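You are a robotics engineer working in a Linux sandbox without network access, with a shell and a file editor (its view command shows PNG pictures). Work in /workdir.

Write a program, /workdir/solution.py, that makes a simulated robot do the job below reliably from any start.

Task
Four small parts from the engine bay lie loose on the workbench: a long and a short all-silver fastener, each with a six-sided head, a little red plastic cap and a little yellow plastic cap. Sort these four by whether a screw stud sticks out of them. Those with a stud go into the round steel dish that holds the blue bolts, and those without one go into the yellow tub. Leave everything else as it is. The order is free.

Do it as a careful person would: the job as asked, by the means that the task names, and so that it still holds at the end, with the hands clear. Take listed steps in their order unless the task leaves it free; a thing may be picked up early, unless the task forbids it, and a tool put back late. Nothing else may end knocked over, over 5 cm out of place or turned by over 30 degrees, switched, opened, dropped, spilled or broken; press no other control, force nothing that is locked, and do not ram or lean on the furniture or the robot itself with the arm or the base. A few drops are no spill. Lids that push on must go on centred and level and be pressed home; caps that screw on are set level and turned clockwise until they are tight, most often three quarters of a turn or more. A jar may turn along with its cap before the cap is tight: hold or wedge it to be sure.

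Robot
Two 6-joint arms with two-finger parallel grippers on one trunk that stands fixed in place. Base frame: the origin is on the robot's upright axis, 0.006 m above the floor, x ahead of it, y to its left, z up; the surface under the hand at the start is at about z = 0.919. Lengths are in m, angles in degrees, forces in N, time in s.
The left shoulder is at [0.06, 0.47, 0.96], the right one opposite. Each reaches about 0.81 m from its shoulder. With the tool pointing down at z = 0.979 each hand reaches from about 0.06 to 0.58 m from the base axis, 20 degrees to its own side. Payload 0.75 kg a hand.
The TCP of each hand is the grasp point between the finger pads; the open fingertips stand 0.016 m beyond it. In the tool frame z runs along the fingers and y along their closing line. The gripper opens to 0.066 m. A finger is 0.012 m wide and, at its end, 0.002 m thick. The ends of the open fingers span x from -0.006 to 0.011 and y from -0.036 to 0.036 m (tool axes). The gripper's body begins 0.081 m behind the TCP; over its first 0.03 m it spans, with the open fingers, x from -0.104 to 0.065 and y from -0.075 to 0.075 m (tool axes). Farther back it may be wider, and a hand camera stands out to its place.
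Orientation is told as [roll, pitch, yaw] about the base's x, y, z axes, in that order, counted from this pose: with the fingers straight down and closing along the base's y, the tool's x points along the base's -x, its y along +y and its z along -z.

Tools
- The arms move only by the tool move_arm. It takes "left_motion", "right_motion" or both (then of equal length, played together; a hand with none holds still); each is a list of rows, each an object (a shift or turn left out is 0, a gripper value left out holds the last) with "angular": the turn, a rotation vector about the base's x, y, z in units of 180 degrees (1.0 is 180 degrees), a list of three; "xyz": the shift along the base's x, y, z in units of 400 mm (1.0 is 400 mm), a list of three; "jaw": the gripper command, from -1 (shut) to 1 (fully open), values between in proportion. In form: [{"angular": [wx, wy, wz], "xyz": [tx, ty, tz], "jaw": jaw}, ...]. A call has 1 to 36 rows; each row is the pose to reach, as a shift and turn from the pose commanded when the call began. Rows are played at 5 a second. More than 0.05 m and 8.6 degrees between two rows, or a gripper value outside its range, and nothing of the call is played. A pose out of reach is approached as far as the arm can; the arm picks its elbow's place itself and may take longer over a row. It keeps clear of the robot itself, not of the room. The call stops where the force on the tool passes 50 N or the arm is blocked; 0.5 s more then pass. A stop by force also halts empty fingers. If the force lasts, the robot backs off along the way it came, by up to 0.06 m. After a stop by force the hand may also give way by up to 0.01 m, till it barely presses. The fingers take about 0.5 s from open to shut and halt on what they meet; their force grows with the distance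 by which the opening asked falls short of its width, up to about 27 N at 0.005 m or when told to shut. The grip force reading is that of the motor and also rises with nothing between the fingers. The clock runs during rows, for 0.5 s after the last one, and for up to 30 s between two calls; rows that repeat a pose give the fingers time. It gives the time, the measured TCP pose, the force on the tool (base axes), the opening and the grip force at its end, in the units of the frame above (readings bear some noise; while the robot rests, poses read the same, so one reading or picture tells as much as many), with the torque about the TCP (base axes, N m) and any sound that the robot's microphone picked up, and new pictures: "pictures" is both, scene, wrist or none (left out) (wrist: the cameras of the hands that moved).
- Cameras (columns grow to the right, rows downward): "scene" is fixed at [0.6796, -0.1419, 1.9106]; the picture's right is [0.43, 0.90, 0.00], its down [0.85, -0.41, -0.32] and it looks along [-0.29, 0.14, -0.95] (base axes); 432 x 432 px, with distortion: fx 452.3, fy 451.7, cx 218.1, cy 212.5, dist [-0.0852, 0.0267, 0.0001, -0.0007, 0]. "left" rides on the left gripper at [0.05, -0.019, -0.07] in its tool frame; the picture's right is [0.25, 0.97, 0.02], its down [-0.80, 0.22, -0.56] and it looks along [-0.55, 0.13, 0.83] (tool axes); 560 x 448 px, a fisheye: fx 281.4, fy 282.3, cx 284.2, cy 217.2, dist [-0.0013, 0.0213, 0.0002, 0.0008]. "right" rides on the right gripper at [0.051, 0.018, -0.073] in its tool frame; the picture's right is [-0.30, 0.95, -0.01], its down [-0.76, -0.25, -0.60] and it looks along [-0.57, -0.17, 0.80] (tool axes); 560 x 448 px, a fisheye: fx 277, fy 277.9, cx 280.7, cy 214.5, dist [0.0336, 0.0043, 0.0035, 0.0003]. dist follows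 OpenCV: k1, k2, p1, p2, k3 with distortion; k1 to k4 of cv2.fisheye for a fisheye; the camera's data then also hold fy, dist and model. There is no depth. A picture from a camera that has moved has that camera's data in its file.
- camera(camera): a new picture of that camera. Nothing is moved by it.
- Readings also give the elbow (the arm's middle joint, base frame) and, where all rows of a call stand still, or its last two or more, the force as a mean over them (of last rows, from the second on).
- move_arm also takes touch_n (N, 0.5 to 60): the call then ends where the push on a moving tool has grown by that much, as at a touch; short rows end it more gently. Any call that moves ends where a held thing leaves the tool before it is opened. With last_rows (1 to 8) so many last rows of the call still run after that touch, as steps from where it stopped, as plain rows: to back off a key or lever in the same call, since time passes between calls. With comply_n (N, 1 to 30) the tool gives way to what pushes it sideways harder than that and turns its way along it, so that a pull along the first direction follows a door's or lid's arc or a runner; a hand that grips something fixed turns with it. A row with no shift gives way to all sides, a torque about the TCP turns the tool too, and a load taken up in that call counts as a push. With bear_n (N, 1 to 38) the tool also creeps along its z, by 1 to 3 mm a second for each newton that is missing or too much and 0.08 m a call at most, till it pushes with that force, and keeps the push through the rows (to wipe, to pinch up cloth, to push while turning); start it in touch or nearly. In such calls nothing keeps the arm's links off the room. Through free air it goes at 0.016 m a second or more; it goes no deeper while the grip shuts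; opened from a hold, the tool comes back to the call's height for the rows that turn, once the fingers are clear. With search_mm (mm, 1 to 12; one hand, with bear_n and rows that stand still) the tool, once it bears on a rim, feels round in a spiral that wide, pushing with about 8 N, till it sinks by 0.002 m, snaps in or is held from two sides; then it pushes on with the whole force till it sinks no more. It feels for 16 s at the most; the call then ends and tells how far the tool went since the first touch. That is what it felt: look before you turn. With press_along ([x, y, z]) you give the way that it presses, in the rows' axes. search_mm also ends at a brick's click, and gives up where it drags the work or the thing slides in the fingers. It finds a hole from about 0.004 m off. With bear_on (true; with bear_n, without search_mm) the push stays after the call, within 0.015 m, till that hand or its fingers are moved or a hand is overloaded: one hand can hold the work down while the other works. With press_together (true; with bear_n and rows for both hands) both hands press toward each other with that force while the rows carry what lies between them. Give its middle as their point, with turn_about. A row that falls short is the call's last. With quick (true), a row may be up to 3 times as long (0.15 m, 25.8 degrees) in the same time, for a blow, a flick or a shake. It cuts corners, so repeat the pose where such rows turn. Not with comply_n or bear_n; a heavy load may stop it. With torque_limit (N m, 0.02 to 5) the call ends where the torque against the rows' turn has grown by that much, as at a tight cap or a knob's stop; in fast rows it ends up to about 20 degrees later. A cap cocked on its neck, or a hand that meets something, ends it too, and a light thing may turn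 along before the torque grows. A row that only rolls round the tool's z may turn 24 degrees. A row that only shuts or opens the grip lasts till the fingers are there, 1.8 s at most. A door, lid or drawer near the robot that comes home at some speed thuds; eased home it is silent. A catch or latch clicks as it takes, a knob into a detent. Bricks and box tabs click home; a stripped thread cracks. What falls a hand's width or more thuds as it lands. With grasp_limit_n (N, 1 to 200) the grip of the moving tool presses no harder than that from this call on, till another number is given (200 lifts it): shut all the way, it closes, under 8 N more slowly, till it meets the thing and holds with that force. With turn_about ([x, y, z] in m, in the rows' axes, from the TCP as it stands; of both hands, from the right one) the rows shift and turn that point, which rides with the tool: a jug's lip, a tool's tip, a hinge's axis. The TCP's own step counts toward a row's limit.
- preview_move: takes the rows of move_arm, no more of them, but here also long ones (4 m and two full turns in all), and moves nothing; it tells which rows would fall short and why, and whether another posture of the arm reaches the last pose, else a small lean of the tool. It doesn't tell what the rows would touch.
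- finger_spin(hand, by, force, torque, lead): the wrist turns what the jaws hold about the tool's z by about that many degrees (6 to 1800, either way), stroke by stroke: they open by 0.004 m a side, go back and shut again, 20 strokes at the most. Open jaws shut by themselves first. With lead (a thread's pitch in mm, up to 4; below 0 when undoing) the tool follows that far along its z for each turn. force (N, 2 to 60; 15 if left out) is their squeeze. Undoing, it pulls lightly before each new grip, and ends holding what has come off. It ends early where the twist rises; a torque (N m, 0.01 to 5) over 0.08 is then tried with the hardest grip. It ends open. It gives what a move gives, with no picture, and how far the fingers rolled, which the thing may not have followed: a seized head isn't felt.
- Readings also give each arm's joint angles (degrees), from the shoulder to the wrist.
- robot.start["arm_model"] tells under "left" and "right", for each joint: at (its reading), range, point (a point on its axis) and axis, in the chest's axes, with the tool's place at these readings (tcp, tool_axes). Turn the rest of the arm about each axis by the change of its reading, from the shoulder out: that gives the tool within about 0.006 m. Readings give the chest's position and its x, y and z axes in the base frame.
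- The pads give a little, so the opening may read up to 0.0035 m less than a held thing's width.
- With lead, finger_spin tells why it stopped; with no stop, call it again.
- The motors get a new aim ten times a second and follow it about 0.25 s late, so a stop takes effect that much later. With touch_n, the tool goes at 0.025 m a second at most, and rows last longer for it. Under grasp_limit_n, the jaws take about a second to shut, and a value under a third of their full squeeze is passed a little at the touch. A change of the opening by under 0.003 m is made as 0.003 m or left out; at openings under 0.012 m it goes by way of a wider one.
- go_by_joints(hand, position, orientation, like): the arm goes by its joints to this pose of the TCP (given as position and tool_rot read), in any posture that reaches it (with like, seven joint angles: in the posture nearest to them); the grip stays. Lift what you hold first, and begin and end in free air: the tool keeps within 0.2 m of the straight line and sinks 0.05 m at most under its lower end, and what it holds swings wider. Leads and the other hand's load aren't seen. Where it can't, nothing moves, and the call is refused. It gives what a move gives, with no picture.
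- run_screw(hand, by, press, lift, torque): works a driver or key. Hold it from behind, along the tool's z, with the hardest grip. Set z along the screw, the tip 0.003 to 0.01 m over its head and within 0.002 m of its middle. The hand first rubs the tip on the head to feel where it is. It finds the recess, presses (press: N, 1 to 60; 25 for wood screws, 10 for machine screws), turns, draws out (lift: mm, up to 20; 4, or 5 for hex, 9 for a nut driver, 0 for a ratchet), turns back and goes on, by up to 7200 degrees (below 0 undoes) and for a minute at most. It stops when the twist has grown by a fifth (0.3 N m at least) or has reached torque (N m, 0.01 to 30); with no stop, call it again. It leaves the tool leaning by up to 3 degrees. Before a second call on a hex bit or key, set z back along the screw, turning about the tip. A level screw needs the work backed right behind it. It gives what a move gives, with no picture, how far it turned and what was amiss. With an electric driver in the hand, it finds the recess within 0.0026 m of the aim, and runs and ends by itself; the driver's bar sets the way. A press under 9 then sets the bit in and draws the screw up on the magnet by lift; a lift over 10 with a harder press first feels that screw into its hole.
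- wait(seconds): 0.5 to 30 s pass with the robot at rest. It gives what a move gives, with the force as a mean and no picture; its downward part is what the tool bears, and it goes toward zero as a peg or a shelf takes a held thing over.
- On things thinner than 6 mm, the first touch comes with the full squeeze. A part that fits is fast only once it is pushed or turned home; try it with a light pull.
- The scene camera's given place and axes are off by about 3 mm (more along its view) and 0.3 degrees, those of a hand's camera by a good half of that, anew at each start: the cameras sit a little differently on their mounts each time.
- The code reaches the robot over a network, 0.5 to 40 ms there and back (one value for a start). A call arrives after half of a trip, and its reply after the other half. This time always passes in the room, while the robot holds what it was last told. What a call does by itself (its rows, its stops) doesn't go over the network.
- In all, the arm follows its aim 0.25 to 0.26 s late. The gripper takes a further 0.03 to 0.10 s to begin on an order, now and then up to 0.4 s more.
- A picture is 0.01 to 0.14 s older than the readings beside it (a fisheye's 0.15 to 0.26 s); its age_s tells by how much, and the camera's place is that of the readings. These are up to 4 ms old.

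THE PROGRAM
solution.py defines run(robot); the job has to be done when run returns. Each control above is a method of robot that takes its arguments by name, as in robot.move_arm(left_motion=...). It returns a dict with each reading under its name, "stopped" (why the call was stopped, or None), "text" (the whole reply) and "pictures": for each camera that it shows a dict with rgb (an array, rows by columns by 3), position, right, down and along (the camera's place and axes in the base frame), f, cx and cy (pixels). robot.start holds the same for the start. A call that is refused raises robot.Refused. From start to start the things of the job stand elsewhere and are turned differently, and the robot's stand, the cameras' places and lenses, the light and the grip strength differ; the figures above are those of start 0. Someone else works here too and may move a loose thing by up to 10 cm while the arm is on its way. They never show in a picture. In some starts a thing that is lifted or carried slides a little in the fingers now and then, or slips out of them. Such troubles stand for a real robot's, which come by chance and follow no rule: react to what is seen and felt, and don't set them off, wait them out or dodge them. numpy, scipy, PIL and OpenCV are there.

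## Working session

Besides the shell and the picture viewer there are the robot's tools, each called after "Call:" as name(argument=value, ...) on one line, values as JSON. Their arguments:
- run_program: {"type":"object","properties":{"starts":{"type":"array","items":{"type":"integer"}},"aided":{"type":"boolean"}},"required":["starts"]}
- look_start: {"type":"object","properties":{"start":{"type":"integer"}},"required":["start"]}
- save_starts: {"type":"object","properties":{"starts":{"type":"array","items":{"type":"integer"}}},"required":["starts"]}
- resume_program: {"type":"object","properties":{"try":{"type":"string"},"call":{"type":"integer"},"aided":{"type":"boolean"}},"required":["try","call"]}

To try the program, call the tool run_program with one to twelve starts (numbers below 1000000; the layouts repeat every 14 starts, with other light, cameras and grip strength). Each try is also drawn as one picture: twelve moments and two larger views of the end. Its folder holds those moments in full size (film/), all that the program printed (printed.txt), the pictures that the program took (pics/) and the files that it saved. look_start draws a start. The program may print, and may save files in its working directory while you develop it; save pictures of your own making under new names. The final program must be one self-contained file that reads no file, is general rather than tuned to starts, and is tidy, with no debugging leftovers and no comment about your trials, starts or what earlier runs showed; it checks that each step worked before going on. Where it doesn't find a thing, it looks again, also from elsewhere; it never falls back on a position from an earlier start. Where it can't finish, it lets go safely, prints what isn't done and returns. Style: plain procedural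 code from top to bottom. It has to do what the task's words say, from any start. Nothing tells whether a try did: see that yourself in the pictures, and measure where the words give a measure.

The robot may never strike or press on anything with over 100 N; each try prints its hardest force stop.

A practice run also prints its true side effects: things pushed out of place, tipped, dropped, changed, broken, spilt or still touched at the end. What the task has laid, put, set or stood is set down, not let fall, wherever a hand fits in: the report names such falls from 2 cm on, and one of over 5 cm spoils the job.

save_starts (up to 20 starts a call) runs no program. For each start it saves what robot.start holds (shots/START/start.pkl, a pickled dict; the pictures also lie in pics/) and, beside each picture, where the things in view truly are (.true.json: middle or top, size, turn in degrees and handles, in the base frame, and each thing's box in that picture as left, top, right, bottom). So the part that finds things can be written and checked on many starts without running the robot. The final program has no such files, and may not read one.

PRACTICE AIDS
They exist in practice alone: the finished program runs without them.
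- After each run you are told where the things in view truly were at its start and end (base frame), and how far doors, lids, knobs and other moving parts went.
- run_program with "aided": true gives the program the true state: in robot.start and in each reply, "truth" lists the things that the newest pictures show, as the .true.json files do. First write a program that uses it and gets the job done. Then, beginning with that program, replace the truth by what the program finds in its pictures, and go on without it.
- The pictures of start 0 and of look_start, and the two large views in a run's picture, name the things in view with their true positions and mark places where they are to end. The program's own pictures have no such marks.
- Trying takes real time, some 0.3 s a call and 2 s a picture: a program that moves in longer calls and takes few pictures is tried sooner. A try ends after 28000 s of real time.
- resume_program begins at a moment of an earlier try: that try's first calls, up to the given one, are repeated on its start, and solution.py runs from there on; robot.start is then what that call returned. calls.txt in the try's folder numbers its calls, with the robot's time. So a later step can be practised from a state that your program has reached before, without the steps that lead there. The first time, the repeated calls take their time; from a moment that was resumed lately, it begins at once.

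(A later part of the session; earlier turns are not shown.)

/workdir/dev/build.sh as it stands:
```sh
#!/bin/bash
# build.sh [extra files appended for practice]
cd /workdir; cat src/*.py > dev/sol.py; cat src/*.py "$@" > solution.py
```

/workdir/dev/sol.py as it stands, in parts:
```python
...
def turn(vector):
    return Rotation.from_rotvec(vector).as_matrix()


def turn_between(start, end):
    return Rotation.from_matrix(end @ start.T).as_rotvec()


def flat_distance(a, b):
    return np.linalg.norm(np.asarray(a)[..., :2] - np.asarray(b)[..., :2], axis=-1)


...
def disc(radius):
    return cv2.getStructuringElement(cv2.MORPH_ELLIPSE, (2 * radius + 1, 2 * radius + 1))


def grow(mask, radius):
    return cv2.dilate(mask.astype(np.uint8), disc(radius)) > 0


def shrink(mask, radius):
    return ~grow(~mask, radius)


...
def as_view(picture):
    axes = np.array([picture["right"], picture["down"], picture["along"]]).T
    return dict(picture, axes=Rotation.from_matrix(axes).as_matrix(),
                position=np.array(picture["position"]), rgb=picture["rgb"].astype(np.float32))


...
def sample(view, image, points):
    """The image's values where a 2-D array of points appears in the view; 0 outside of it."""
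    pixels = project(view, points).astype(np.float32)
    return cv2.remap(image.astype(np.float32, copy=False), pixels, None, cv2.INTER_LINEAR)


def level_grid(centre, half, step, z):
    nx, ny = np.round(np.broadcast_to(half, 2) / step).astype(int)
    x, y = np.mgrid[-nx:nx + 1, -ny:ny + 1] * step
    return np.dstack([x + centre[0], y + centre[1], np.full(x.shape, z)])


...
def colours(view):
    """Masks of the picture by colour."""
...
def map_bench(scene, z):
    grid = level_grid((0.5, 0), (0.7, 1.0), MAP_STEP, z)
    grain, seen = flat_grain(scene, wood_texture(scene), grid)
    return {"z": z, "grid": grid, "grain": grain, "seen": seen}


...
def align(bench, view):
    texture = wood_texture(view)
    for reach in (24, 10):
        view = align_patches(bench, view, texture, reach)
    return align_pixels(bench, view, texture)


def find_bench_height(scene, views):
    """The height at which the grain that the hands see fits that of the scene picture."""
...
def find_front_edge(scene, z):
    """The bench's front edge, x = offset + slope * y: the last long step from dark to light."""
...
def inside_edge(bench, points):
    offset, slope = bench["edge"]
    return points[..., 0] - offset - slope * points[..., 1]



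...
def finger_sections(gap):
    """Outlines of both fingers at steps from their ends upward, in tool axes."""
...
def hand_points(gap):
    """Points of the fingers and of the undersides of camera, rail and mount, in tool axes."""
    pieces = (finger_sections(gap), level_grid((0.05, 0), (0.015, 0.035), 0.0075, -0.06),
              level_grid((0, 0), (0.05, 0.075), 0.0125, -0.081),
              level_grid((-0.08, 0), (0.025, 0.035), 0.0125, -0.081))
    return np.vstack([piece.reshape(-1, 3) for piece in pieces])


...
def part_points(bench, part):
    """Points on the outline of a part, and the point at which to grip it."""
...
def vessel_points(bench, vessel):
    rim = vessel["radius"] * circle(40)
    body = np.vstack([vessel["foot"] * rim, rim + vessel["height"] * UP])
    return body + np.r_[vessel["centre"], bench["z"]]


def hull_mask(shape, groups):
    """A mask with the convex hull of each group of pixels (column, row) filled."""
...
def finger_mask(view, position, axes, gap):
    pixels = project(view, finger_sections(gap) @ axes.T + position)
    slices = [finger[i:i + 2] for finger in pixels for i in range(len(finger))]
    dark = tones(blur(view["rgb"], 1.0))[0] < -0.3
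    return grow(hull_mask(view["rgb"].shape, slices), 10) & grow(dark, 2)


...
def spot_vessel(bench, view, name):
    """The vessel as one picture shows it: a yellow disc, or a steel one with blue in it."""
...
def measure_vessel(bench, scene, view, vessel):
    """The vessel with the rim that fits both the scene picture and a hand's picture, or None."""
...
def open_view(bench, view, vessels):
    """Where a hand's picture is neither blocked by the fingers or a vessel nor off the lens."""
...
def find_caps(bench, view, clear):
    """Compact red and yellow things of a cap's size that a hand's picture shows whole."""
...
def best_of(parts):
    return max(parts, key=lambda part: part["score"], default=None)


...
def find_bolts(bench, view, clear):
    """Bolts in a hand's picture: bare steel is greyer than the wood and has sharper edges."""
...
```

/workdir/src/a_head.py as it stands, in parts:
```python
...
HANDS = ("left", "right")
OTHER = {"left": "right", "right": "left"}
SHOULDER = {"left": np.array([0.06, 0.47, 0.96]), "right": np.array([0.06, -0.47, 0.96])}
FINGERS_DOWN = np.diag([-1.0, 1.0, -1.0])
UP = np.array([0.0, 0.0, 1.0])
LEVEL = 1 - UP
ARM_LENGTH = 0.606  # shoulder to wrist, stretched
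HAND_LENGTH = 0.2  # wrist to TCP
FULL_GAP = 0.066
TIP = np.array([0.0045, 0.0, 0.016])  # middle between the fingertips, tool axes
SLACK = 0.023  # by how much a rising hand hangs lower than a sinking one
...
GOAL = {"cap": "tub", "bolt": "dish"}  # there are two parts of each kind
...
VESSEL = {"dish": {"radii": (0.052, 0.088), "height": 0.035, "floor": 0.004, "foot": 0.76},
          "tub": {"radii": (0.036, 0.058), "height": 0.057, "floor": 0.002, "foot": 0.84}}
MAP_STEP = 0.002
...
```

View /tmp/v.png

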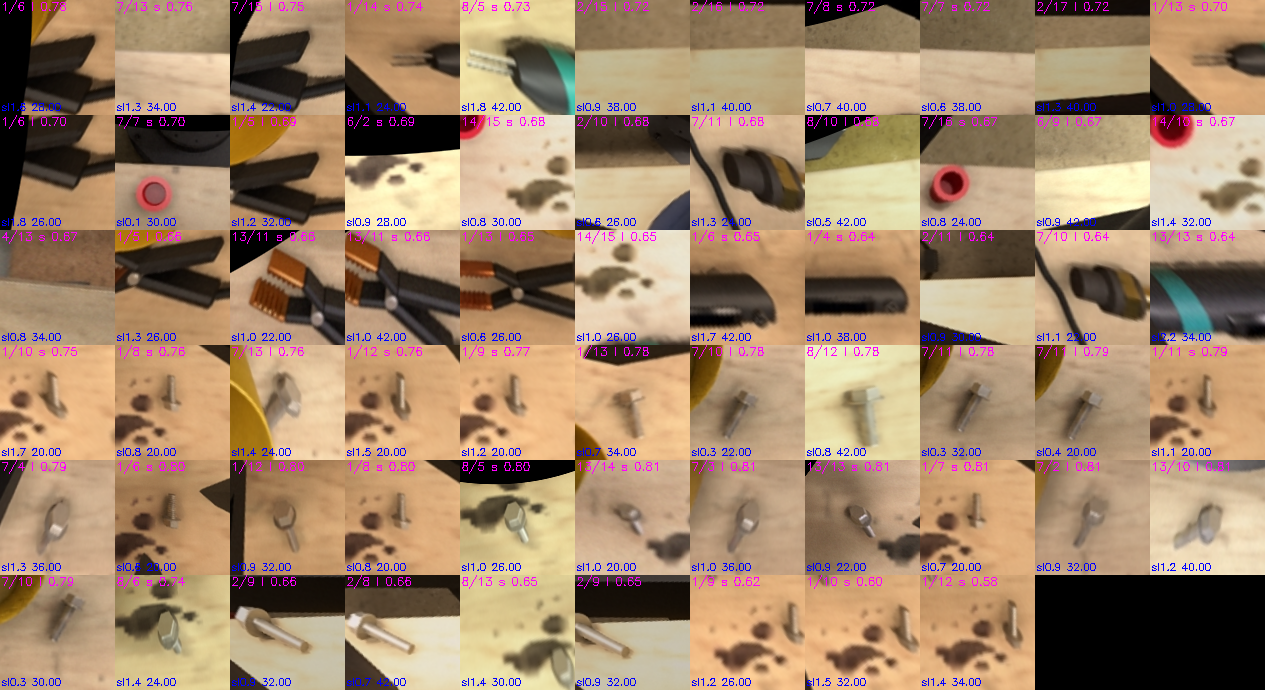

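```bash
cd /workdir && cat > src/f_plan.py <<'E'

# ---------------------------------------------------------------- planning

def wrist_of(hand, position, axes):
    """The wrist as seen from the shoulder, and the direction in which the arm stands."""
    wrist = position - HAND_LENGTH * axes[..., 2] - SHOULDER[hand]
    return wrist, np.arctan2(wrist[..., 1], wrist[..., 0])


def reachable(hand, position, axes):
    """Whether the arm gets there with reach to spare and its wrist neither straight nor wrung."""
    wrist, heading = wrist_of(hand, position, axes)
    stretch = np.linalg.norm(wrist, axis=-1) / ARM_LENGTH
    slope = np.arcsin(wrist[..., 2] / stretch / ARM_LENGTH) - np.arccos(np.minimum(stretch, 1))
    outward = np.stack([np.cos(heading), np.sin(heading), 0 * heading], -1)
    bend = np.arccos(np.cos(slope) * (outward * axes[..., 2]).sum(-1)
                     + np.sin(slope) * axes[..., 2, 2])
    twist = np.arccos(np.clip((np.cross(UP, outward) * axes[..., 1]).sum(-1), -1, 1))
    return (stretch > 0.35) & (stretch < 0.965) & (bend > 0.45) & (bend < 2.05) & (twist < 1.9)


def way_up(axes):
    """The shift per unit of height along which the hand comes to a part and leaves with it."""
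    return UP - 0.45 * axes[..., 2] * LEVEL


def hand_turns(hand, position, yaw, rolls):
    """Orientations that the arm can hold at a place and above it, with their costs, best first."""
    angles = np.radians(list(itertools.product(range(0, 360, 15), range(-48, 49, 6), rolls)))
    turns = Rotation.from_euler("ZYX", angles + [yaw, 0, 0]).as_matrix() @ FINGERS_DOWN
    heading = wrist_of(hand, position, turns)[1]
    costs = (0.3 * (1 - np.cos(angles[:, 0] + yaw - heading))
             + (angles[:, 1] / 0.8) ** 2 + (angles[:, 2] / 0.3) ** 2)
    fine = reachable(hand, position, turns) & reachable(hand, position + 0.07 * way_up(turns), turns)
    return [(costs[i], turns[i]) for i in np.argsort(costs) if fine[i]]


def clutter_heights(bench, scene):
    """Heights for the tools on the bench, which are longer than parts and stains; wide is high."""
    masks = colours(scene)
    thing = sample(scene, masks["steel"] | ~masks["wood"], bench["grid"]) > 0.5
    thing &= inside_edge(bench, bench["grid"]) > 0.012
    for vessel in bench["vessels"].values():
        cells = (project_down(scene, vessel_points(bench, vessel), bench["z"])
                 - bench["grid"][0, 0])[:, 1::-1] / MAP_STEP
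        thing &= ~grow(hull_mask(thing.shape, [cells]), 4)
    _, labels, stats, _ = cv2.connectedComponentsWithStats(thing.astype(np.uint8))
    thing &= np.hypot(*stats[:, 2:4].T)[labels] * MAP_STEP > 0.06
    return 0.024 * thing + 0.03 * grow(shrink(ndimage.binary_fill_holes(thing), 12), 13)


def project_down(view, points, z):
    """Where on the level z the points appear to lie."""
    rays = points - view["position"]
    return view["position"] + rays * (z - view["position"][2]) / rays[:, 2:]


def cells_of(bench, points):
    cells = np.round((points[..., :2] - bench["grid"][0, 0, :2]) / MAP_STEP).astype(int)
    return cells[..., 0], cells[..., 1]


def relief(bench, skip=None):
    """The z of the top of whatever stands on each map cell, but for the part to skip."""
    heights = bench["clutter"].astype(np.float32)
    if skip:
        heights[flat_distance(bench["grid"], skip["centre"]) < 0.03] = 0
    for vessel in bench["vessels"].values():
        share = flat_distance(bench["grid"], vessel["centre"]) / vessel["radius"]
        wall = np.interp(share, [vessel["foot"], 0.98], [vessel["floor"], vessel["height"]])
        heights[share < 1.02] = wall[share < 1.02]
        content = vessel["content"] + np.r_[vessel["centre"], 0]
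        np.maximum.at(heights, cells_of(bench, content), content[:, 2])
    for part in bench["parts"]:
        if part is not skip:
            points = part_points(bench, part)[0]
            under = hull_mask(heights.shape, [np.transpose(cells_of(bench, points)[::-1])])
            heights[under] = np.maximum(heights[under], points[:, 2].max() - bench["z"])
    return heights + np.float32(bench["z"])


def with_margins(tops):
    """The relief with a tight and with a comfortable margin around everything."""
    return np.array([cv2.dilate(tops, disc(cells)) for cells in (1, 4)])


def grasp_pose(bench, part, axes):
    """Where the TCP goes for this orientation, how wide the part is there and how deep it sits."""
    points, middle = part_points(bench, part)
    across = (points - middle) @ axes
    across = across[abs(across[:, 0]) < 0.009, 1]
    width = np.ptp(across)
    pad = TIP[0] - 0.003 * axes[2, 0]
    position = middle + axes @ [-pad, across.min() + width / 2, 0]
    lowest = position[2] + (finger_sections(width + 0.016) @ axes[2]).min()
    wanted = bench["z"] + (0.0005 if part["kind"] == "bolt" else 0.005)
    position += axes[:, 2] * (wanted - lowest) / axes[2, 2]
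    return position, width, TIP[2] - (middle - position) @ axes[:, 2]


def plan_grasp(bench, part, hand):
    """The best way for the hand to take the part without touching anything else, or None."""
    tops = with_margins(relief(bench, part))
    best = None
    for cost, axes in hand_turns(hand, part_points(bench, part)[1], part["yaw"], range(-16, 17, 8)):
        if part["kind"] == "bolt":
            askew = np.arcsin(min(abs(turn(part["yaw"] * UP)[:, 0] @ axes[:, 1]), 1))
            cost += (askew / 0.55) ** 2
        if best and cost > best["cost"]:
            continue
        position, width, depth = grasp_pose(bench, part, axes)
        path = position + np.outer([0, 0.02, 0.04], way_up(axes))
        points = path[:, None] + hand_points(width + 0.016) @ axes.T
        tight, loose = (max((top[cells_of(bench, points)] - points[..., 2]).max(), 0) for top in tops)
        cost += max(0.004 - depth, 0) / 0.002 + tight / 0.001 + loose / 0.015
        if tight < 0.008 and not (best and cost > best["cost"]):
            best = {"cost": cost, "position": position, "axes": axes, "width": width,
                    "load": (part_points(bench, part)[0] - position) @ axes}
    return best


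def plan_release(bench, grasp, hand, spots):
    """The pose that brings the load nearest to one of the spots, with room around it, or None."""
    tops = with_margins(relief(bench))
    middle = (grasp["load"].min(0) + grasp["load"].max(0)) / 2
    load = grasp["load"] - middle
    resting = -(load @ grasp["axes"][2]).min()
    solid = np.vstack([load, load / 2, hand_points(grasp["width"] + 0.006) - middle])
    best = None
    nearest = spots[flat_distance(spots, SHOULDER[hand]).argmin()]
    for cost, axes in hand_turns(hand, nearest, 0, [0]):
        if best and cost > best["cost"]:
            break
        here = spots[reachable(hand, spots - axes @ middle + 0.07 * UP, axes)]
        if not len(here):
            continue
        points = here[:, None] + solid @ axes.T + resting * UP
        cells = cells_of(bench, points)
        tight, loose = ((top[cells] - points[..., 2]).max(1) for top in tops)
        costs = cost + tight / 0.004 + loose / 0.012
        i = costs.argmin()
        if tight[i] < 0.03 and not (best and costs[i] > best["cost"]):
            best = {"cost": costs[i], "axes": axes, "spot": here[i], "drop": tight[i],
                    "position": here[i] + (resting + tight[i] + 0.001) * UP - axes @ middle}
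    return best


def floor_spots(bench, vessel):
    spots = level_grid(vessel["centre"], vessel["radius"], 0.004, bench["z"] + vessel["floor"])
    return spots[flat_distance(spots, vessel["centre"]) < vessel["foot"] * vessel["radius"] - 0.008]


def shared_spots(bench):
    """Bare spots of the bench, away from its edge, that both arms reach most easily."""
    bare = (relief(bench) < bench["z"] + 0.001) & (inside_edge(bench, bench["grid"]) > 0)
    room = ndimage.distance_transform_edt(bare & grow(bench["seen"], 3)) * MAP_STEP
    stretch = np.max([flat_distance(bench["grid"], SHOULDER[hand]) for hand in HANDS], axis=0)
    merit = np.minimum(room, 0.06) - 0.3 * np.maximum(stretch, 0.54)
    return bench["grid"].reshape(-1, 3)[np.argsort(-merit.ravel())[:10]]

E
cat > src/g_motion.py <<'E'

# ---------------------------------------------------------------- moving and looking

def read_arm(arm, reply):
    hand = arm["hand"]
    tilt = Rotation.from_euler("xyz", reply[hand + "_tool_rot"], degrees=True)
    arm.update(position=np.array(reply[hand + "_position"]), axes=tilt.as_matrix() @ FINGERS_DOWN,
               gap=reply[hand + "_finger_gap"])


def new_arm(robot, hand):
    """The arm's readings, and by how much the hand is truly shifted and turned from them."""
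    arm = {"hand": hand, "shift": np.zeros(3), "twist": np.zeros(3), "slack": SLACK / 3}
    read_arm(arm, robot.start)
    return arm


def waist_axes(arm):
    return turn(wrist_of(arm["hand"], arm["position"], arm["axes"])[1] * UP)


def true_pose(arm):
    waist = waist_axes(arm)
    return arm["position"] + waist @ arm["shift"], turn(waist @ arm["twist"]) @ arm["axes"]


def play(robot, arm, poses, **options):
    """Move along poses, the first of which is the present one. False if the move was cut short."""
    start, start_axes = poses[0]
    rows = [{"xyz": ((position - start) / 0.4).tolist(),
             "angular": (turn_between(start_axes, axes) / np.pi).tolist()}
            for position, axes in poses[1:]]
    height = arm["position"][2]
    reply = robot.move_arm(**{arm["hand"] + "_motion": rows}, **options)
    read_arm(arm, reply)
    lost = poses[-1][0][2] - start[2] - (arm["position"][2] - height)
    arm["slack"] = np.clip(arm["slack"] + lost, 0, SLACK)
    return reply["stopped"] is None


def move(robot, arm, position, axes):
    """One straight move, on which the hand turns with the arm so that the wrist is not wrung."""
    start, start_axes = true_pose(arm)
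    shift = position - start
    if shift[2] > 0.006 or flat_distance(position, start) > 0.02:
        shift[2] += SLACK - arm["slack"]
    first, last = (wrist_of(arm["hand"], *pose)[1] for pose in ((start, start_axes), (position, axes)))
    bent = turn_between(FINGERS_DOWN, turn(-first * UP) @ start_axes)
    bend = turn_between(FINGERS_DOWN, turn(-last * UP) @ axes) - bent
    angle = max(np.linalg.norm(bend + (last - first) * UP), np.linalg.norm(bend))
    count = int(max(np.linalg.norm(shift) / 0.025, angle / 0.085)) + 1
    poses = [(start + share * shift,
              turn((first + share * (last - first)) * UP) @ turn(bent + share * bend) @ FINGERS_DOWN)
             for share in (1 - np.cos(np.linspace(0, np.pi, count + 1))) / 2]
    return all(play(robot, arm, poses[i:i + 23]) for i in range(0, count, 22))


def go(robot, arm, position, axes, tolerance=0.008):
    """Move to a pose in free air and correct what the soft joints leave over."""
    for _ in range(5):
        now, now_axes = true_pose(arm)
        miss = max(np.linalg.norm(position - now), np.linalg.norm(turn_between(now_axes, axes)) / 8)
        if miss < tolerance:
            return True
        move(robot, arm, position, axes)
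    return np.linalg.norm(position - true_pose(arm)[0]) < 2.5 * tolerance


def lower(robot, arm, position, axes, way):
    """Come down to a pose along a line in short steps, until there or held up. Gives the miss."""
    pushed = 0
    for _ in range(20):
        now = true_pose(arm)[0]
        above = now[2] - position[2]
        if above < 0.0006 or pushed > 0.005:
            break
        step = min(0.018, above / 2 + 0.002, above)
        slack = arm["slack"]
        if not move(robot, arm, position + (above - step) * way, axes):
            break
        sunk = now[2] - true_pose(arm)[0][2]
        pushed = pushed + max(step - sunk - slack, 0) if above < 0.02 and sunk < step / 3 else 0
    return true_pose(arm)[0] - position


def set_gap(robot, arm, gap, force=200):
    row = {"jaw": float(np.clip(2 * gap / FULL_GAP - 1, -1, 1))}
    read_arm(arm, robot.move_arm(**{arm["hand"] + "_motion": [row] * 3}, grasp_limit_n=force))


def rise(robot, arm, z, way=UP):
    """Bring the TCP up to this height, drawing it in as far as the reach demands."""
    position, axes = true_pose(arm)
    if position[2] < z - 0.008:
        position = position + (z - position[2]) * way
        wrist = wrist_of(arm["hand"], position, axes)[0]
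        allowed = np.sqrt((0.975 * ARM_LENGTH) ** 2 - wrist[2] ** 2) / np.linalg.norm(wrist[:2])
        go(robot, arm, position - max(1 - allowed, 0) * wrist * LEVEL, axes)


def park(robot, arm, bench):
    """Draw the hand back to its shoulder, clear of the work, the other arm and the scene camera."""
    position = SHOULDER[arm["hand"]] * LEVEL + [0.17, 0, bench["z"] + 0.22]
    if flat_distance(position, true_pose(arm)[0]) > 0.04:
        rise(robot, arm, bench["z"] + 0.1)
        go(robot, arm, position, FINGERS_DOWN, 0.04)


def look(robot, arm, bench):
    """A picture from the hand at its true pose, from which the arm's error is learnt anew."""
    read_arm(arm, robot.wait(seconds=0.5))
    read = as_view(robot.camera(camera=arm["hand"])["pictures"][arm["hand"]])
    read["fingers"] = finger_mask(read, arm["position"], arm["axes"], arm["gap"])
    position, axes = true_pose(arm)
    error, lever = axes @ arm["axes"].T, read["position"] - arm["position"]
    expected = dict(read, axes=error @ read["axes"], position=position + error @ lever)
    view, quality = align(bench, expected)
    twist = turn_between(read["axes"], view["axes"])
    shift = view["position"] - turn(twist) @ lever - arm["position"]
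    if quality < 0.42 or np.linalg.norm(twist) > 0.2 or np.linalg.norm(shift) > 0.045:
        return expected
    arm.update(shift=waist_axes(arm).T @ shift, twist=waist_axes(arm).T @ twist)
    return view


def view_pose(bench, hand, spot, swing=0.0):
    """A pose high over the work with the fingers pointing at the spot, leaning only for reach."""
    spot = np.r_[spot[:2], bench["z"]]
    heading = wrist_of(hand, spot, FINGERS_DOWN)[1]
    for lean in np.arange(0, 0.75, 0.05):
        axes = turn(heading * UP) @ turn([0, -lean, 0]) @ turn(swing * UP) @ FINGERS_DOWN
        position = spot + 0.115 * axes[:, 2] / axes[2, 2]
        if reachable(hand, position, axes):
            return position, axes
    return None


def nearer_hand(spot):
    return min(HANDS, key=lambda hand: flat_distance(spot, SHOULDER[hand]))


def look_at(robot, arms, bench, spot, hand=None, swing=0.0):
    """A picture of a spot from above, or None if it is out of reach."""
    arm = arms[hand or nearer_hand(spot)]
    pose = view_pose(bench, arm["hand"], spot, swing)
    if pose is None:
        return None
    park(robot, arms[OTHER[arm["hand"]]], bench)
    rise(robot, arm, bench["z"] + 0.1)
    if arm["gap"] < FULL_GAP - 0.005:
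        set_gap(robot, arm, FULL_GAP)
    go(robot, arm, *pose, 0.025)
    return look(robot, arm, bench)


def look_at_scene(robot, arms, bench):
    """The mean of two scene pictures with both hands out of the way."""
    for arm in arms.values():
        park(robot, arm, bench)
    first, second = (as_view(robot.camera(camera="scene")["pictures"]["scene"]) for _ in range(2))
    return dict(first, rgb=(first["rgb"] + second["rgb"]) / 2)

E
cat > src/h_job.py <<'E'

# ---------------------------------------------------------------- the job

def survey_bench(robot, arms):
    scene = as_view(robot.start["pictures"]["scene"])
    z = find_bench_height(scene, [as_view(robot.start["pictures"][hand]) for hand in HANDS])
    scene = look_at_scene(robot, arms, {"z": z})
    bench = dict(map_bench(scene, z), edge=find_front_edge(scene, z), parts=[], vessels={}, scene=scene)
    for name in VESSEL:
        bench["vessels"][name] = dict(spot_vessel(bench, scene, name), content=np.zeros((0, 3)))
    bench["clutter"] = clutter_heights(bench, scene)
    return bench


def inspect_vessel(robot, arms, bench, name, hand=None):
    vessel = bench["vessels"][name]
    view = look_at(robot, arms, bench, vessel["centre"], hand)
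    vessel.update(measure_vessel(bench, bench["scene"], view, vessel))
    if name == "dish" and not len(vessel["content"]):
        grid = level_grid(vessel["centre"], vessel["radius"], 0.001, bench["z"] + 0.011)
        blue = sample(view, colours(view)["blue"], grid) > 0.5
        blue &= flat_distance(grid, vessel["centre"]) < 0.72 * vessel["radius"]
        vessel["content"] = (grid[blue] - np.r_[vessel["centre"], 0]) * LEVEL + 0.024 * UP
    note_parts(bench, view)


def note_parts(bench, view):
    """Enter the parts that the picture shows on the bench, and give them."""
    clear = open_view(bench, view, bench["vessels"].values())
    seen = [part for part in find_caps(bench, view, clear) + find_bolts(bench, view, clear)
            if part["score"] > 0.76]
    for part in sorted(seen, key=lambda part: part["score"]):
        bench["parts"] = [other for other in bench["parts"]
                          if flat_distance(other["centre"], part["centre"]) > 0.02] + [part]
    return seen


def search(robot, arms, bench, kind, near):
    """A part of this kind: a known one, or else the first that shows around a place."""
    spots = level_grid((0.45, 0), (0.3, 0.5), 0.03, bench["z"])
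    spots = spots[abs(inside_edge(bench, spots) - 0.2) < 0.17]
    while True:
        part = best_of(part for part in bench["parts"] if part["kind"] == kind)
        if part or not len(spots):
            return part
        spot = spots[flat_distance(spots, near).argmin()]
        spots = spots[flat_distance(spots, spot) > 0.11]
        view = look_at(robot, arms, bench, spot)
        if view:
            note_parts(bench, view)


def choose_hand(bench, part):
    """The hand that takes the part best, counting a change of hands on the way against it."""
    spots = floor_spots(bench, bench["vessels"][GOAL[part["kind"]]])
    costs = {}
    for hand in HANDS:
        grasp = plan_grasp(bench, part, hand)
        if grasp:
            costs[hand] = grasp["cost"] + (0 if plan_release(bench, grasp, hand, spots) else 1.5)
    return min(costs, key=costs.get, default=None)


def forget(bench, part):
    bench["parts"] = [other for other in bench["parts"] if other is not part]


def pick(robot, arms, bench, part, hand):
    """Take the part. Gives the grasp, or None."""
    arm = arms[hand]
    view = look_at(robot, arms, bench, part["centre"], hand)
    for _ in range(4):
        forget(bench, part)
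        again = best_of(other for other in note_parts(bench, view) if other["kind"] == part["kind"]
                        and flat_distance(other["centre"], part["centre"]) < 0.02)
        if again is None:
            return None
        part = again
        grasp = plan_grasp(bench, part, hand)
        if grasp is None:
            return None
        way = way_up(grasp["axes"])
        hover = grasp["position"] + 0.07 * way
        now, axes = true_pose(arm)
        if np.linalg.norm(now - hover) < 0.015 and np.linalg.norm(turn_between(axes, grasp["axes"])) < 0.3:
            break
        go(robot, arm, hover, grasp["axes"])
        view = look(robot, arm, bench)
    set_gap(robot, arm, grasp["width"] + 0.016)
    miss = lower(robot, arm, grasp["position"], grasp["axes"], way)
    set_gap(robot, arm, 0, 9 if part["kind"] == "cap" else 200)
    forget(bench, part)
    rise(robot, arm, bench["z"] + 0.105, way)
    return grasp if arm["gap"] > 0.003 else None


def put(robot, arms, bench, kind, hand, grasp):
    arm = arms[hand]
    vessel = bench["vessels"][GOAL[kind]]
    release = plan_release(bench, grasp, hand, floor_spots(bench, vessel))
    direct = release is not None
    release = release or plan_release(bench, grasp, hand, shared_spots(bench))
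    go(robot, arm, release["position"] * LEVEL + (bench["z"] + 0.1) * UP, release["axes"])
    look(robot, arm, bench)
    if arm["gap"] < 0.003:
        return False, release["spot"]
    lower(robot, arm, release["position"], release["axes"], UP)
    set_gap(robot, arm, arm["gap"] + 0.008)
    rise(robot, arm, bench["z"] + 0.1)
    if direct:
        load = grasp["load"] @ release["axes"].T + release["position"] - np.r_[vessel["centre"], bench["z"] + release["drop"]]
        vessel["content"] = np.vstack([vessel["content"], load])
        inspect_vessel(robot, arms, bench, vessel["name"], hand)
    else:
        note_parts(bench, look_at(robot, arms, bench, release["spot"], OTHER[hand]))
    return direct, release["spot"]


def run(robot):
    arms = {hand: new_arm(robot, hand) for hand in HANDS}
    bench = survey_bench(robot, arms)
    for name in VESSEL:
        inspect_vessel(robot, arms, bench, name)
    middle = np.mean([vessel["centre"] for vessel in bench["vessels"].values()], axis=0)
    for kind in GOAL:
        done, near = 0, middle
        for _ in range(8):
            part = search(robot, arms, bench, kind, near)
            if part is None:
                break
            near = part["centre"]
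            hand = choose_hand(bench, part)
            if hand is None:
                forget(bench, part)
                continue
            grasp = pick(robot, arms, bench, part, hand)
            if grasp:
                inside, near = put(robot, arms, bench, kind, hand, grasp)
                done += inside
                near = middle if inside else near
            if done == 2:
                break
        print(kind, done)
    for arm in arms.values():
        park(robot, arm, bench)
E
cat > dev/trace.py <<'E'


# ======== practice wrapper
import pickle as _pk, time as _tm, traceback as _tb
_LOG=[]; _TR=[]; _ST={'clock':0,'truth':{}}
np.set_printoptions(precision=1,suppress=True,linewidth=200)
def _t(*a): _TR.append(f"[{_ST['clock']:6.1f} #{_ST.get('n',0)}] "+' '.join(str(x) for x in a))
class _Robot:
    def __init__(s,r): s.r=r; s.start=r.start; s.Refused=r.Refused
    def __getattr__(s,k):
        def f(**kw):
            r=getattr(s.r,k)(**kw); _ST['n']=_ST.get('n',0)+1; _ST['clock']=r.get('clock',_ST['clock'])
            if k=='camera':
                _ST['reply']=r
                for t in r.get('truth',[]) or []:
                    o=_ST['truth'].get(t['name']); _ST['truth'][t['name']]=t
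                    if o and 'blue' not in t['name'] and 'centre' in t and np.linalg.norm(np.subtract(o['centre'],t['centre']))>0.004: _t('  TRUTH moved',t['name'],o['centre'],'->',t['centre'],'tilt',t.get('tilt'))
            if k=='move_arm':
                ex=[l for l in r['text'].split('\n') if l and not l.startswith(('left','right','clock','chest'))]
                if ex or r['stopped']: _t('  !!',r['stopped'],ex)
            return r
        return f
def _pt(p): return None if p is None else f"{p['kind']} {p['centre']*1000} yaw {np.degrees(p['yaw']):.0f} size {1000*p.get('length',p.get('radius')):.1f} sc {p['score']:.2f}"
def _ax(a): return Rotation.from_matrix(a@FINGERS_DOWN).as_euler('ZYX',degrees=True).round()
def _wrap(name,after):
    if name not in globals(): return
    f=globals()[name]
    def g(*a,**k):
        t0=_tm.process_time(); r=f(*a,**k); _ST['dt']=_tm.process_time()-t0; after(r,*a,**k); return r
    globals()[name]=g
def _small(v): return dict(v,rgb=v['rgb'].astype(np.uint8)) if v['model']=='fisheye' else v
def _state(b): return dict(vessels={k:dict(v) for k,v in b.get('vessels',{}).items()},z=b['z'],truth=dict(_ST['truth']),n=_ST.get('n'))
def _a_look(v,robot,arm,b):
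    _LOG.append(dict(view=_small(v),arm=dict(arm),q=_ST['q'],by=_tb.extract_stack()[-4].name+'/'+_tb.extract_stack()[-3].name,**_state(b))); _t('look',len(_LOG)-1,arm['hand'],'at',(true_pose(arm)[0]-b['z']*UP)*1000,f"q {_ST['q']:.2f}",'shift',arm['shift']*1000,'twist',np.degrees(arm['twist']),'gap',arm['gap'])
_wrap('align',lambda r,*a:_ST.update(q=r[1]))
_wrap('look',_a_look)
_wrap('look_at_scene',lambda v,r,a,b:(_LOG.append(dict(view=v,by='scene',**_state(b))),_t('scene',len(_LOG)-1)))
_wrap('move',lambda r,robot,arm,p,R:_t('    move',arm['hand'],p*1000,_ax(R),'miss',(true_pose(arm)[0]-p)*1000,np.degrees(turn_between(R,true_pose(arm)[1])),f"slack {arm['slack']*1000:.0f} gap",arm['gap']))
_wrap('go',lambda r,*a,**k:r or _t('  GO FAILED'))
_wrap('lower',lambda r,*a,**k:_t('lower miss',r*1000 if r is not None else None))
_wrap('set_gap',lambda r,robot,arm,g,*a,**k:_t('  gap asked',round(g*1000,1),'got',arm['gap']*1000))
_wrap('note_parts',lambda r,*a,**k:_t('  seen',[_pt(p) for p in r]))
_wrap('plan_grasp',lambda r,b,p,h,*a,**k:_t('  grasp',h,_pt(p),r and f"cost {r['cost']:.2f} {_ax(r['axes'])} width {r['width']*1000:.1f}",f"{_ST['dt']:.1f}s"))
_wrap('plan_release',lambda r,b,g,h,*a,**k:_t('  release',h,r and f"cost {r['cost']:.2f} {_ax(r['axes'])} spot {r['spot']*1000} drop {r.get('drop',0)*1000:.1f}",f"{_ST['dt']:.1f}s"))
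_wrap('measure_vessel',lambda r,*a,**k:_t('  vessel',r and (r['name'],r['centre']*1000,round(r['radius']*1000,1),round(r['height']*1000,1))))
_wrap('pick',lambda r,*a,**k:_t('PICK',bool(r)))
_wrap('put',lambda r,*a,**k:_t('PUT',r))
_run=run
def run(robot):
    for t in robot.start.get('truth',[]) or []: _ST['truth'][t['name']]=t
    try: _run(_Robot(robot))
    except Exception: _t(_tb.format_exc()); print(_tb.format_exc()[-600:])
    open('trace.txt','w').write('\n'.join(_TR)+'\n'); _pk.dump(_LOG,open('views.pkl','wb'))
    print('calls',_ST.get('n'),'looks',len(_LOG),'clock',_ST['clock'],'picks',''.join('+' if 'True' in l else '-' for l in _TR if 'PICK' in l))
E
dev/build.sh dev/trace.py; python3 -c "import sys; sys.path.insert(0,'/workdir'); import solution"; df -h /workdir | tail -1
```

```text
/dev/vda        252G  1.8G   80G   3% /
```

Call:
run_program(starts=[0], aided=true)

```text
start 0: the program ran to its end; ended at 212 s after 168 calls; force stops 0; side effects: none; picture: runs/005_start0/film.png
truly, at the start (base frame, m): long flange bolt middle [0.37, 0.033, 0.926], turned 169.0 degrees; steel bolt dish middle [0.532, -0.192, 0.938], turned 70.0 degrees; flange bolt middle [0.426, -0.174, 0.924], turned -126.0 degrees; red blanking cap middle [0.508, -0.072, 0.927], turned 155.0 degrees; yellow bolt tub middle [0.449, 0.266, 0.948], turned -120.0 degrees; yellow blanking cap middle [0.401, 0.107, 0.926], turned 99.0 degrees; blue wing bolt middle [0.497, -0.181, 0.931], turned 70.0 degrees; blue wing bolt middle [0.519, -0.193, 0.931], turned 70.0 degrees; blue wing bolt middle [0.543, -0.198, 0.931], turned 70.0 degrees; blue wing bolt middle [0.564, -0.21, 0.931], turned 70.0 degrees; relay tester key middle [0.629, 0.224, 0.951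], slid to -0.0 (shut 0.0, open 0.002); brake fluid test pen middle [0.619, 0.029, 0.93], turned -89.0 degrees
truly, at the end (base frame, m): long flange bolt middle [0.553, -0.17, 0.931], turned -164.0 degrees; steel bolt dish middle [0.532, -0.192, 0.938], turned 70.0 degrees; flange bolt middle [0.537, -0.156, 0.929], turned 179.0 degrees; red blanking cap middle [0.433, 0.282, 0.932], turned 144.0 degrees; yellow bolt tub middle [0.452, 0.263, 0.948], turned -119.0 degrees; yellow blanking cap middle [0.45, 0.269, 0.933], turned 79.0 degrees; bench vice jaw middle [0.292, -0.888, 0.994], slid to 0.0 (shut 0.0, open 0.086)
truly, parts that move: relay tester key slides from 0 (shut) to 2 (open) mm: -0 at the start, -0 to -0 on the way, -0 at the end; fuse tester key slides from 0 (shut) to 2 (open) mm: -0 at the start, -0 to -0 on the way, -0 at the end; test pen key slides from 0 (shut) to 2 (open) mm: -0 at the start, -0 to -0 on the way, -0 at the end; bench vice jaw slides from 0 (shut) to 86 (open) mm: 0 at the start, 0 to 0 on the way, 0 at the end
cap 2
bolt 2
calls 168 looks 22 clock 212.1 picks ++++
```

View /workdir/runs/005_start0/film.png

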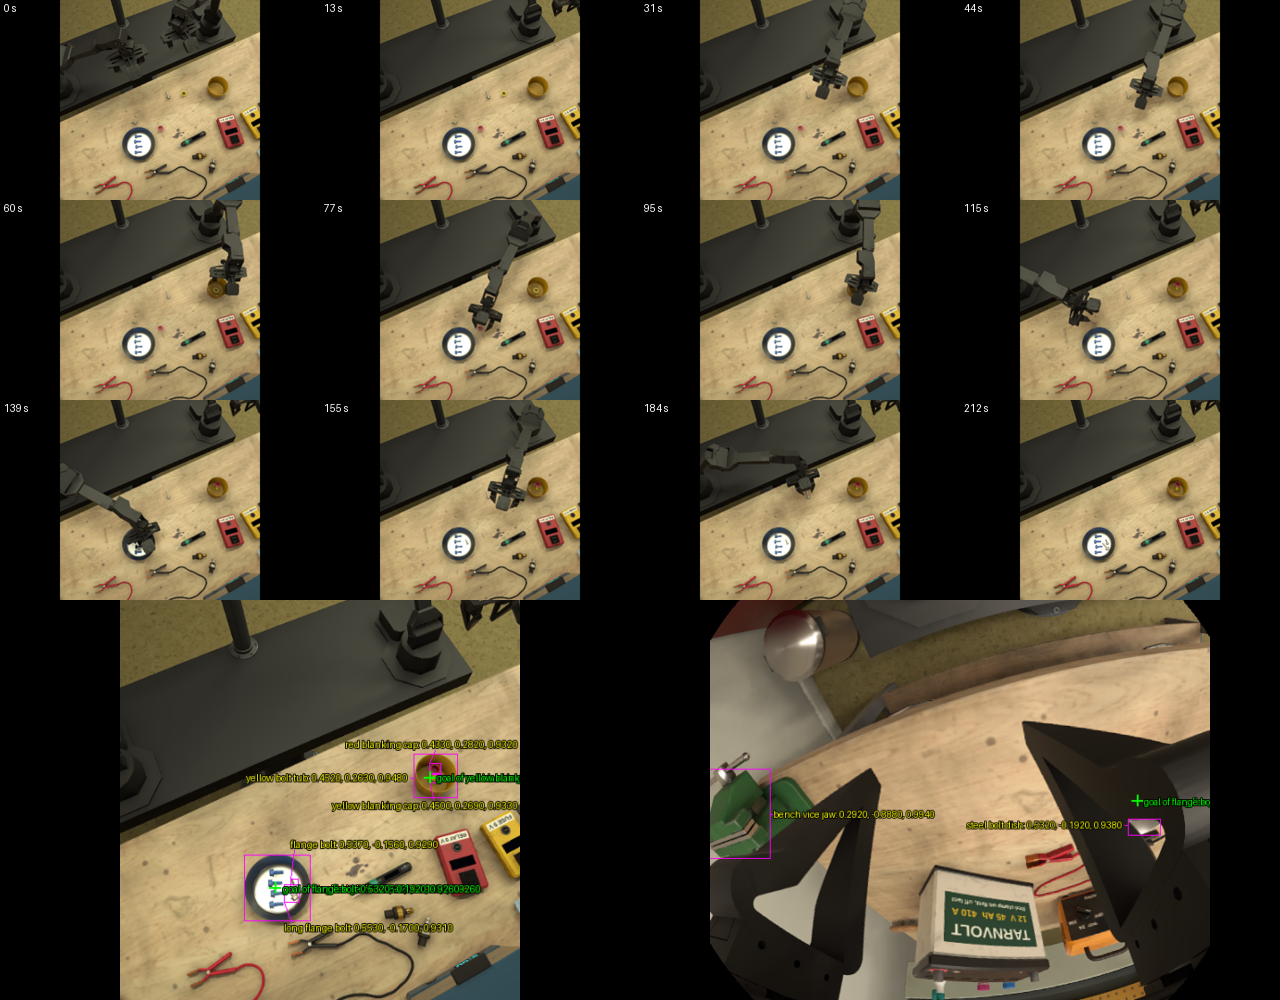

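```bash
cd /workdir && cut -c1-190 runs/005_start0/trace.txt | head -95; du -sh runs/005_start0
```

```text
[   9.7 #1]     move left [ 230.   470.  1140.5] [0. 0. 0.] miss [ 1.7  0.4 19.8] [-0.7  0.2  0. ] slack 3 gap 0.066
[  13.4 #2]     move right [ 230.  -470.  1140.5] [0. 0. 0.] miss [ 2.1 -2.5 20.4] [ 0.8  0.4 -0.2] slack 3 gap 0.066
[  13.4 #4] scene 0
[  18.5 #5]     move right [ 521.1 -194.9 1035.5] [31. -9.  0.] miss [-3.4 -1.1 17. ] [ 0.2  0.1 -0.1] slack 6 gap 0.066
[  19.6 #7] look 1 right at [ 524.1 -186.1  135.2] q 0.73 shift [10.5  5.3  3.2] twist [-0.7 -0.1 -1.1] gap 0.066
[  19.6 #7]   vessel ('dish', array([ 536.1, -185.6]), np.float64(73.4), np.float64(38.3))
[  19.6 #7]   seen []
[  23.9 #8]     move right [ 230.  -470.  1140.5] [0. 0. 0.] miss [ 6.4 -6.7 19.9] [0.4 0.  0.3] slack 3 gap 0.066
[  27.0 #9]     move left [ 454.   274.  1035.5] [-26.   0.   0.] miss [-2.1  6.  16.8] [-0.3  0.3  0.6] slack 6 gap 0.066
[  28.0 #11] look 2 left at [459.4 285.6 131.6] q 0.83 shift [ 3.6  9.  -0.4] twist [ 2.2  1.3 -2.3] gap 0.066
[  28.0 #11]   vessel ('tub', array([454.4, 272.6]), np.float64(49.8), np.float64(57.7))
[  28.0 #11]   seen ['cap [405.7 113. ] yaw 0 size 12.4 sc 0.94']
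[  28.0 #11]   grasp left cap [405.7 113. ] yaw 0 size 12.4 sc 0.94 cost 0.00 [-45.   0.   0.] width 24.7 0.1s
[  28.0 #11]   release left cost 0.03 [0. 0. 0.] spot [458.4 272.6 922.5] drop -0.0 0.1s
[  28.0 #11]   grasp right cap [405.7 113. ] yaw 0 size 12.4 sc 0.94 cost 0.62 [ 60. -36.   0.] width 24.7 0.1s
[  28.0 #11]   release right None 0.0s
[  30.7 #12]     move left [ 405.7  113.  1035.5] [-46.   0.   0.] miss [ 0.7 -2.8 16.4] [ 0.3 -0.2 -0.2] slack 7 gap 0.066
[  31.7 #14] look 3 left at [403.5 112.6 129.8] q 0.78 shift [-0.4  9.3 -2. ] twist [ 2.2  1.3 -2. ] gap 0.066
[  31.7 #14]   seen ['cap [514.6 -67.3] yaw 0 size 16.0 sc 0.90', 'cap [406.6 113.5] yaw 0 size 13.0 sc 0.98']
[  31.7 #14]   grasp left cap [406.6 113.5] yaw 0 size 13.0 sc 0.98 cost 0.00 [-45.   0.   0.] width 26.0 0.1s
[  33.2 #15]     move left [ 409.8  110.3 1011.5] [-45.   0.   0.] miss [-1.4 -3.3  4.3] [-0.2 -0.4 -0.4] slack 2 gap 0.066
[  34.3 #17] look 4 left at [408.4 106.9  94.1] q 0.77 shift [-0.1  9.2 -1.9] twist [ 2.3  1.3 -2.2] gap 0.066
[  34.3 #17]   seen ['cap [406.7 113.3] yaw 0 size 13.1 sc 0.98']
[  34.3 #17]   grasp left cap [406.7 113.3] yaw 0 size 13.1 sc 0.98 cost 0.00 [-45.   0.   0.] width 26.3 0.1s
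[  36.1 #18]   gap asked 42.3 got 42.0
[  36.8 #19]     move left [409.9 110.1 996.6] [-45.   0.   0.] miss [-0.8 -0.7 -4.2] [ 0.2  0.2 -0.1] slack 7 gap 0.042
[  37.6 #20]     move left [409.9 110.1 974.4] [-45.   0.   0.] miss [-0.8 -0.2 -3.8] [0.2 0.2 0.1] slack 10 gap 0.042
[  38.4 #21]     move left [409.9 110.1 954. ] [-45.   0.   0.] miss [ 0.7 -0.2  3.7] [-0.2 -0.2  0.4] slack 7 gap 0.042
[  39.1 #22]     move left [409.9 110.1 947.6] [-45.   0.   0.] miss [0.5 0.5 1.5] [-0.2 -0.2 -0.1] slack 5 gap 0.042
[  39.8 #23]     move left [409.9 110.1 943.3] [-45.   0.   0.] miss [0.6 0.9 3.1] [-0.4 -0.2 -0.2] slack 2 gap 0.042
[  40.5 #24]     move left [409.9 110.1 941.9] [-45.   0.   0.] miss [ 0.3  1.6 -1.4] [0.2 0.3 0.1] slack 3 gap 0.042
[  40.5 #24] lower miss [ 0.3  1.6 -1. ]
[  43.6 #25]   gap asked 0 got 24.299999999999997
[  45.1 #26]     move left [ 410.2  112.2 1025.5] [-45.   1.   0.] miss [ 0.3 -0.1 15.9] [-0.2 -0.2 -0.1] slack 7 gap 0.0243
[  45.8 #27]     move left [ 410.2  112.2 1025.5] [-45.   1.   0.] miss [ 1.3 -0.5  1.8] [0.2 0.1 0. ] slack 5 gap 0.0243
[  45.8 #27] PICK True
[  45.8 #27]   release left cost 0.24 [-45.   0.   0.] spot [458.4 268.6 922.5] drop -0.0 0.3s
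[  48.0 #28]     move left [ 461.6  265.4 1020.5] [-45.   0.   0.] miss [-1.8 -3.7  5.5] [0.7 2.6 0.1] slack 17 gap 0.0243
[  49.0 #30]   TRUTH moved yellow blanking cap [0.401, 0.107, 0.926] -> [0.454, 0.257, 1.014] tilt 2
[  49.0 #30] look 5 left at [461.8 259.5 106.4] q 0.82 shift [ 2.7  8.  -0.9] twist [ 2.1  1.2 -2.4] gap 0.0243
[  49.9 #31]     move left [ 461.6  265.4 1008.9] [-45.   0.   0.] miss [-0.6 -0.1  1.4] [-0.2  0.3 -0.2] slack 16 gap 0.0243
[  50.7 #32]     move left [461.6 265.4 992.3] [-45.   0.   0.] miss [-1.   2.6  1. ] [ 0.1 -0.1  0.1] slack 15 gap 0.0243
[  51.4 #33]     move left [461.6 265.4 975.3] [-45.   0.   0.] miss [-0.4  2.   4.9] [-0.2 -0.7  0.2] slack 10 gap 0.0243
[  52.2 #34]     move left [461.6 265.4 962.2] [-45.   0.   0.] miss [-0.6  0.3  8.2] [-0.9 -1.2 -0. ] slack 2 gap 0.0243
[  52.9 #35]     move left [461.6 265.4 955.4] [-45.   0.   0.] miss [ 0.9 -0.6  1.4] [-0.3 -0.2  0. ] slack 1 gap 0.0243
[  53.6 #36]     move left [461.6 265.4 948.7] [-45.   0.   0.] miss [1.  0.4 0.8] [ 0.1 -0.3  0. ] slack 0 gap 0.0243
[  54.3 #37]     move left [461.6 265.4 945. ] [-45.   0.   0.] miss [-0.5  0.2  0.5] [ 0.3 -0.1  0. ] slack 0 gap 0.0243
[  55.0 #38]     move left [461.6 265.4 944.5] [-45.   0.   0.] miss [-0.9 -0.7 -0.9] [0.1 0.2 0.1] slack 1 gap 0.0243
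[  55.0 #38] lower miss [-0.9 -0.7 -0.9]
[  56.4 #39]   gap asked 32.3 got 29.5
[  57.7 #40]     move left [ 461.   263.7 1020.5] [-45.  -0.  -0.] miss [ 0.5 -0.2  0.8] [ 1.2  2.3 -0.2] slack 22 gap 0.0323
[  59.0 #41]   gap asked 66.0 got 66.0
[  60.3 #42]     move left [ 454.4  272.6 1035.5] [-27.   0.   0.] miss [ 3.4 -0.1  5.7] [ 0.9 -1.3  0.1] slack 17 gap 0.066
[  61.3 #44]   TRUTH moved yellow bolt tub [0.449, 0.266, 0.948] -> [0.452, 0.263, 0.948] tilt 0
[  61.3 #44]   TRUTH moved yellow blanking cap [0.454, 0.257, 1.014] -> [0.456, 0.26, 0.931] tilt 0
[  61.3 #44] look 6 left at [458.9 272.9 120.7] q 0.81 shift [ 3.5  8.8 -0.9] twist [ 2.3  1.3 -2.3] gap 0.066
[  61.3 #44]   vessel ('tub', array([455.7, 270.3]), np.float64(48.5), np.float64(61.7))
[  61.3 #44]   seen []
[  61.3 #44] PUT (True, array([0.5, 0.3, 0.9]))
[  61.3 #44]   grasp left cap [514.6 -67.3] yaw 0 size 16.0 sc 0.90 cost 0.84 [-45. -42.   0.] width 32.0 0.1s
[  61.3 #44]   release left cost 4.13 [-45.   6.   0.] spot [447.7 278.3 922.5] drop 8.7 0.8s
[  61.3 #44]   grasp right cap [514.6 -67.3] yaw 0 size 16.0 sc 0.90 cost 0.39 [ 60. -18.  -8.] width 31.8 0.1s
[  61.3 #44]   release right None 0.0s
[  65.6 #45]     move left [ 469.   -13.5 1035.5] [-50. -32.   0.] miss [-2.6 -0.1 14.9] [-1.5  0.  -1. ] slack 8 gap 0.066
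[  66.6 #47] look 7 left at [463.  -12.8 127.3] q 0.69 shift [ 0.5  6.7 -3.5] twist [ 3.1  1.3 -1.7] gap 0.066
[  66.6 #47]   seen ['cap [514.7 -67.3] yaw 0 size 14.6 sc 0.93']
[  66.6 #47]   grasp left cap [514.7 -67.3] yaw 0 size 14.6 sc 0.93 cost 0.84 [-45. -42.   0.] width 29.2 0.1s
[  68.1 #48]     move left [ 501.2  -53.8 1013.7] [-45. -42.   0.] miss [-0.2 -1.  11.9] [ 0.1 -0.  -1.2] slack 11 gap 0.066
[  68.8 #49]     move left [ 501.2  -53.8 1013.7] [-45. -42.   0.] miss [ 2.9 -2.2 -7.9] [ 0.3 -0.1  0.1] slack 19 gap 0.066
[  69.6 #50]     move left [ 501.2  -53.8 1013.7] [-45. -42.   0.] miss [  1.1   0.3 -14.3] [1.1 0.8 0.4] slack 23 gap 0.066
[  70.5 #51]     move left [ 501.2  -53.8 1013.7] [-45. -42.   0.] miss [-0.2 -0.6 -4.3] [0.4 0.6 0. ] slack 23 gap 0.066
[  71.5 #53] look 8 left at [500.3 -55.3  90.2] q 0.54 shift [ 0.6  5.7 -4.1] twist [ 3.3  1.2 -1.5] gap 0.066
[  71.5 #53]   seen ['cap [515.1 -67.2] yaw 0 size 14.3 sc 0.93', 'bolt [ 431.8 -162.6] yaw 240 size 26.0 sc 0.84']
[  71.5 #53]   grasp left cap [515.1 -67.2] yaw 0 size 14.3 sc 0.93 cost 0.84 [-45. -42.   0.] width 28.6 0.1s
[  73.4 #54]   gap asked 44.6 got 45.0
[  74.1 #55]     move left [505.8 -57.9 993. ] [-45. -42.   0.] miss [-3.  -1.1 17.1] [-0.9 -0.7 -0.3] slack 6 gap 0.045
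[  74.9 #56]     move left [506.  -58.1 992.1] [-45. -42.   0.] miss [-2.9 -0.3  7.8] [-0.6 -0.5 -0.1] slack 0 gap 0.045
[  75.6 #57]     move left [508.2 -60.3 981.9] [-45. -42.   0.] miss [-0.6  2.1  4.9] [-0.4 -0.3  0.2] slack 0 gap 0.045
[  76.3 #58]     move left [511.  -63.1 968.8] [-45. -42.   0.] miss [ 0.9  1.7 -1.7] [0.  0.1 0.2] slack 2 gap 0.045
[  77.0 #59]     move left [514.2 -66.4 953.4] [-45. -42.   0.] miss [ 0.3  1.3 -0.6] [0.2 0.3 0.1] slack 2 gap 0.045
[  77.7 #60]     move left [515.8 -67.9 946.3] [-45. -42.   0.] miss [0.4 0.5 0.1] [ 0.3  0.2 -0.4] slack 2 gap 0.045
[  78.5 #61]     move left [516.3 -68.4 943.7] [-45. -42.   0.] miss [ 2.  -0.7  1.9] [-0.6 -0.5 -0. ] slack 0 gap 0.045
[  79.2 #62]     move left [516.3 -68.4 943.7] [-45. -42.   0.] miss [ 1.7  0.6 -0.9] [-0.2 -0.3  0. ] slack 1 gap 0.045
[  79.2 #62] lower miss [ 1.7  0.6 -0.9]
[  81.5 #63]   gap asked 0 got 26.200000000000003
[  83.0 #64]     move left [ 498.3  -49.9 1025.5] [-45. -42.  -0.] miss [ 1.3 -2.   0.6] [1.8 1.3 0.6] slack 22 gap 0.0255
[  83.0 #64] PICK True
[  83.0 #64]   release left cost 4.28 [-45.   6.   0.] spot [447.7 278.3 922.5] drop 9.5 0.9s
[  87.2 #65]     move left [ 455.6  270.4 1020.5] [-45.   6.   0.] miss [-0.6 -1.3 17.2] [-0.  -0.3  1.8] slack 6 gap 0.0255
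[  88.0 #66]     move left [ 455.6  270.4 1020.5] [-45.   6.   0.] miss [-2.1  0.9  0.1] [0.2 0.5 0.3] slack 6 gap 0.0255
[  89.0 #68]   TRUTH moved red blanking cap [0.508, -0.072, 0.927] -> [0.444, 0.275, 1.017] tilt 46
[  89.0 #68] look 9 left at [456.4 272.7 102.8] q 0.82 shift [ 2.4  8.5 -0.7] twist [ 2.   1.3 -2.3] gap 0.0255
[  89.9 #69]     move left [ 455.6  270.4 1005.3] [-45.   6.   0.] miss [0.3 3.6 0. ] [-0.1  0.1 -0.5] slack 6 gap 0.0255
[  90.6 #70]     move left [455.6 270.4 987.3] [-45.   6.   0.] miss [-2.1 -0.2  3.5] [-0.1 -0.4 -0. ] slack 2 gap 0.0255
[  91.5 #71]     move left [455.6 270.4 972.8] [-45.   6.   0.] miss [-0.2 -1.2  7.3] [-0.5 -1.2 -0.1] slack 0 gap 0.0255
35M	runs/005_start0
```

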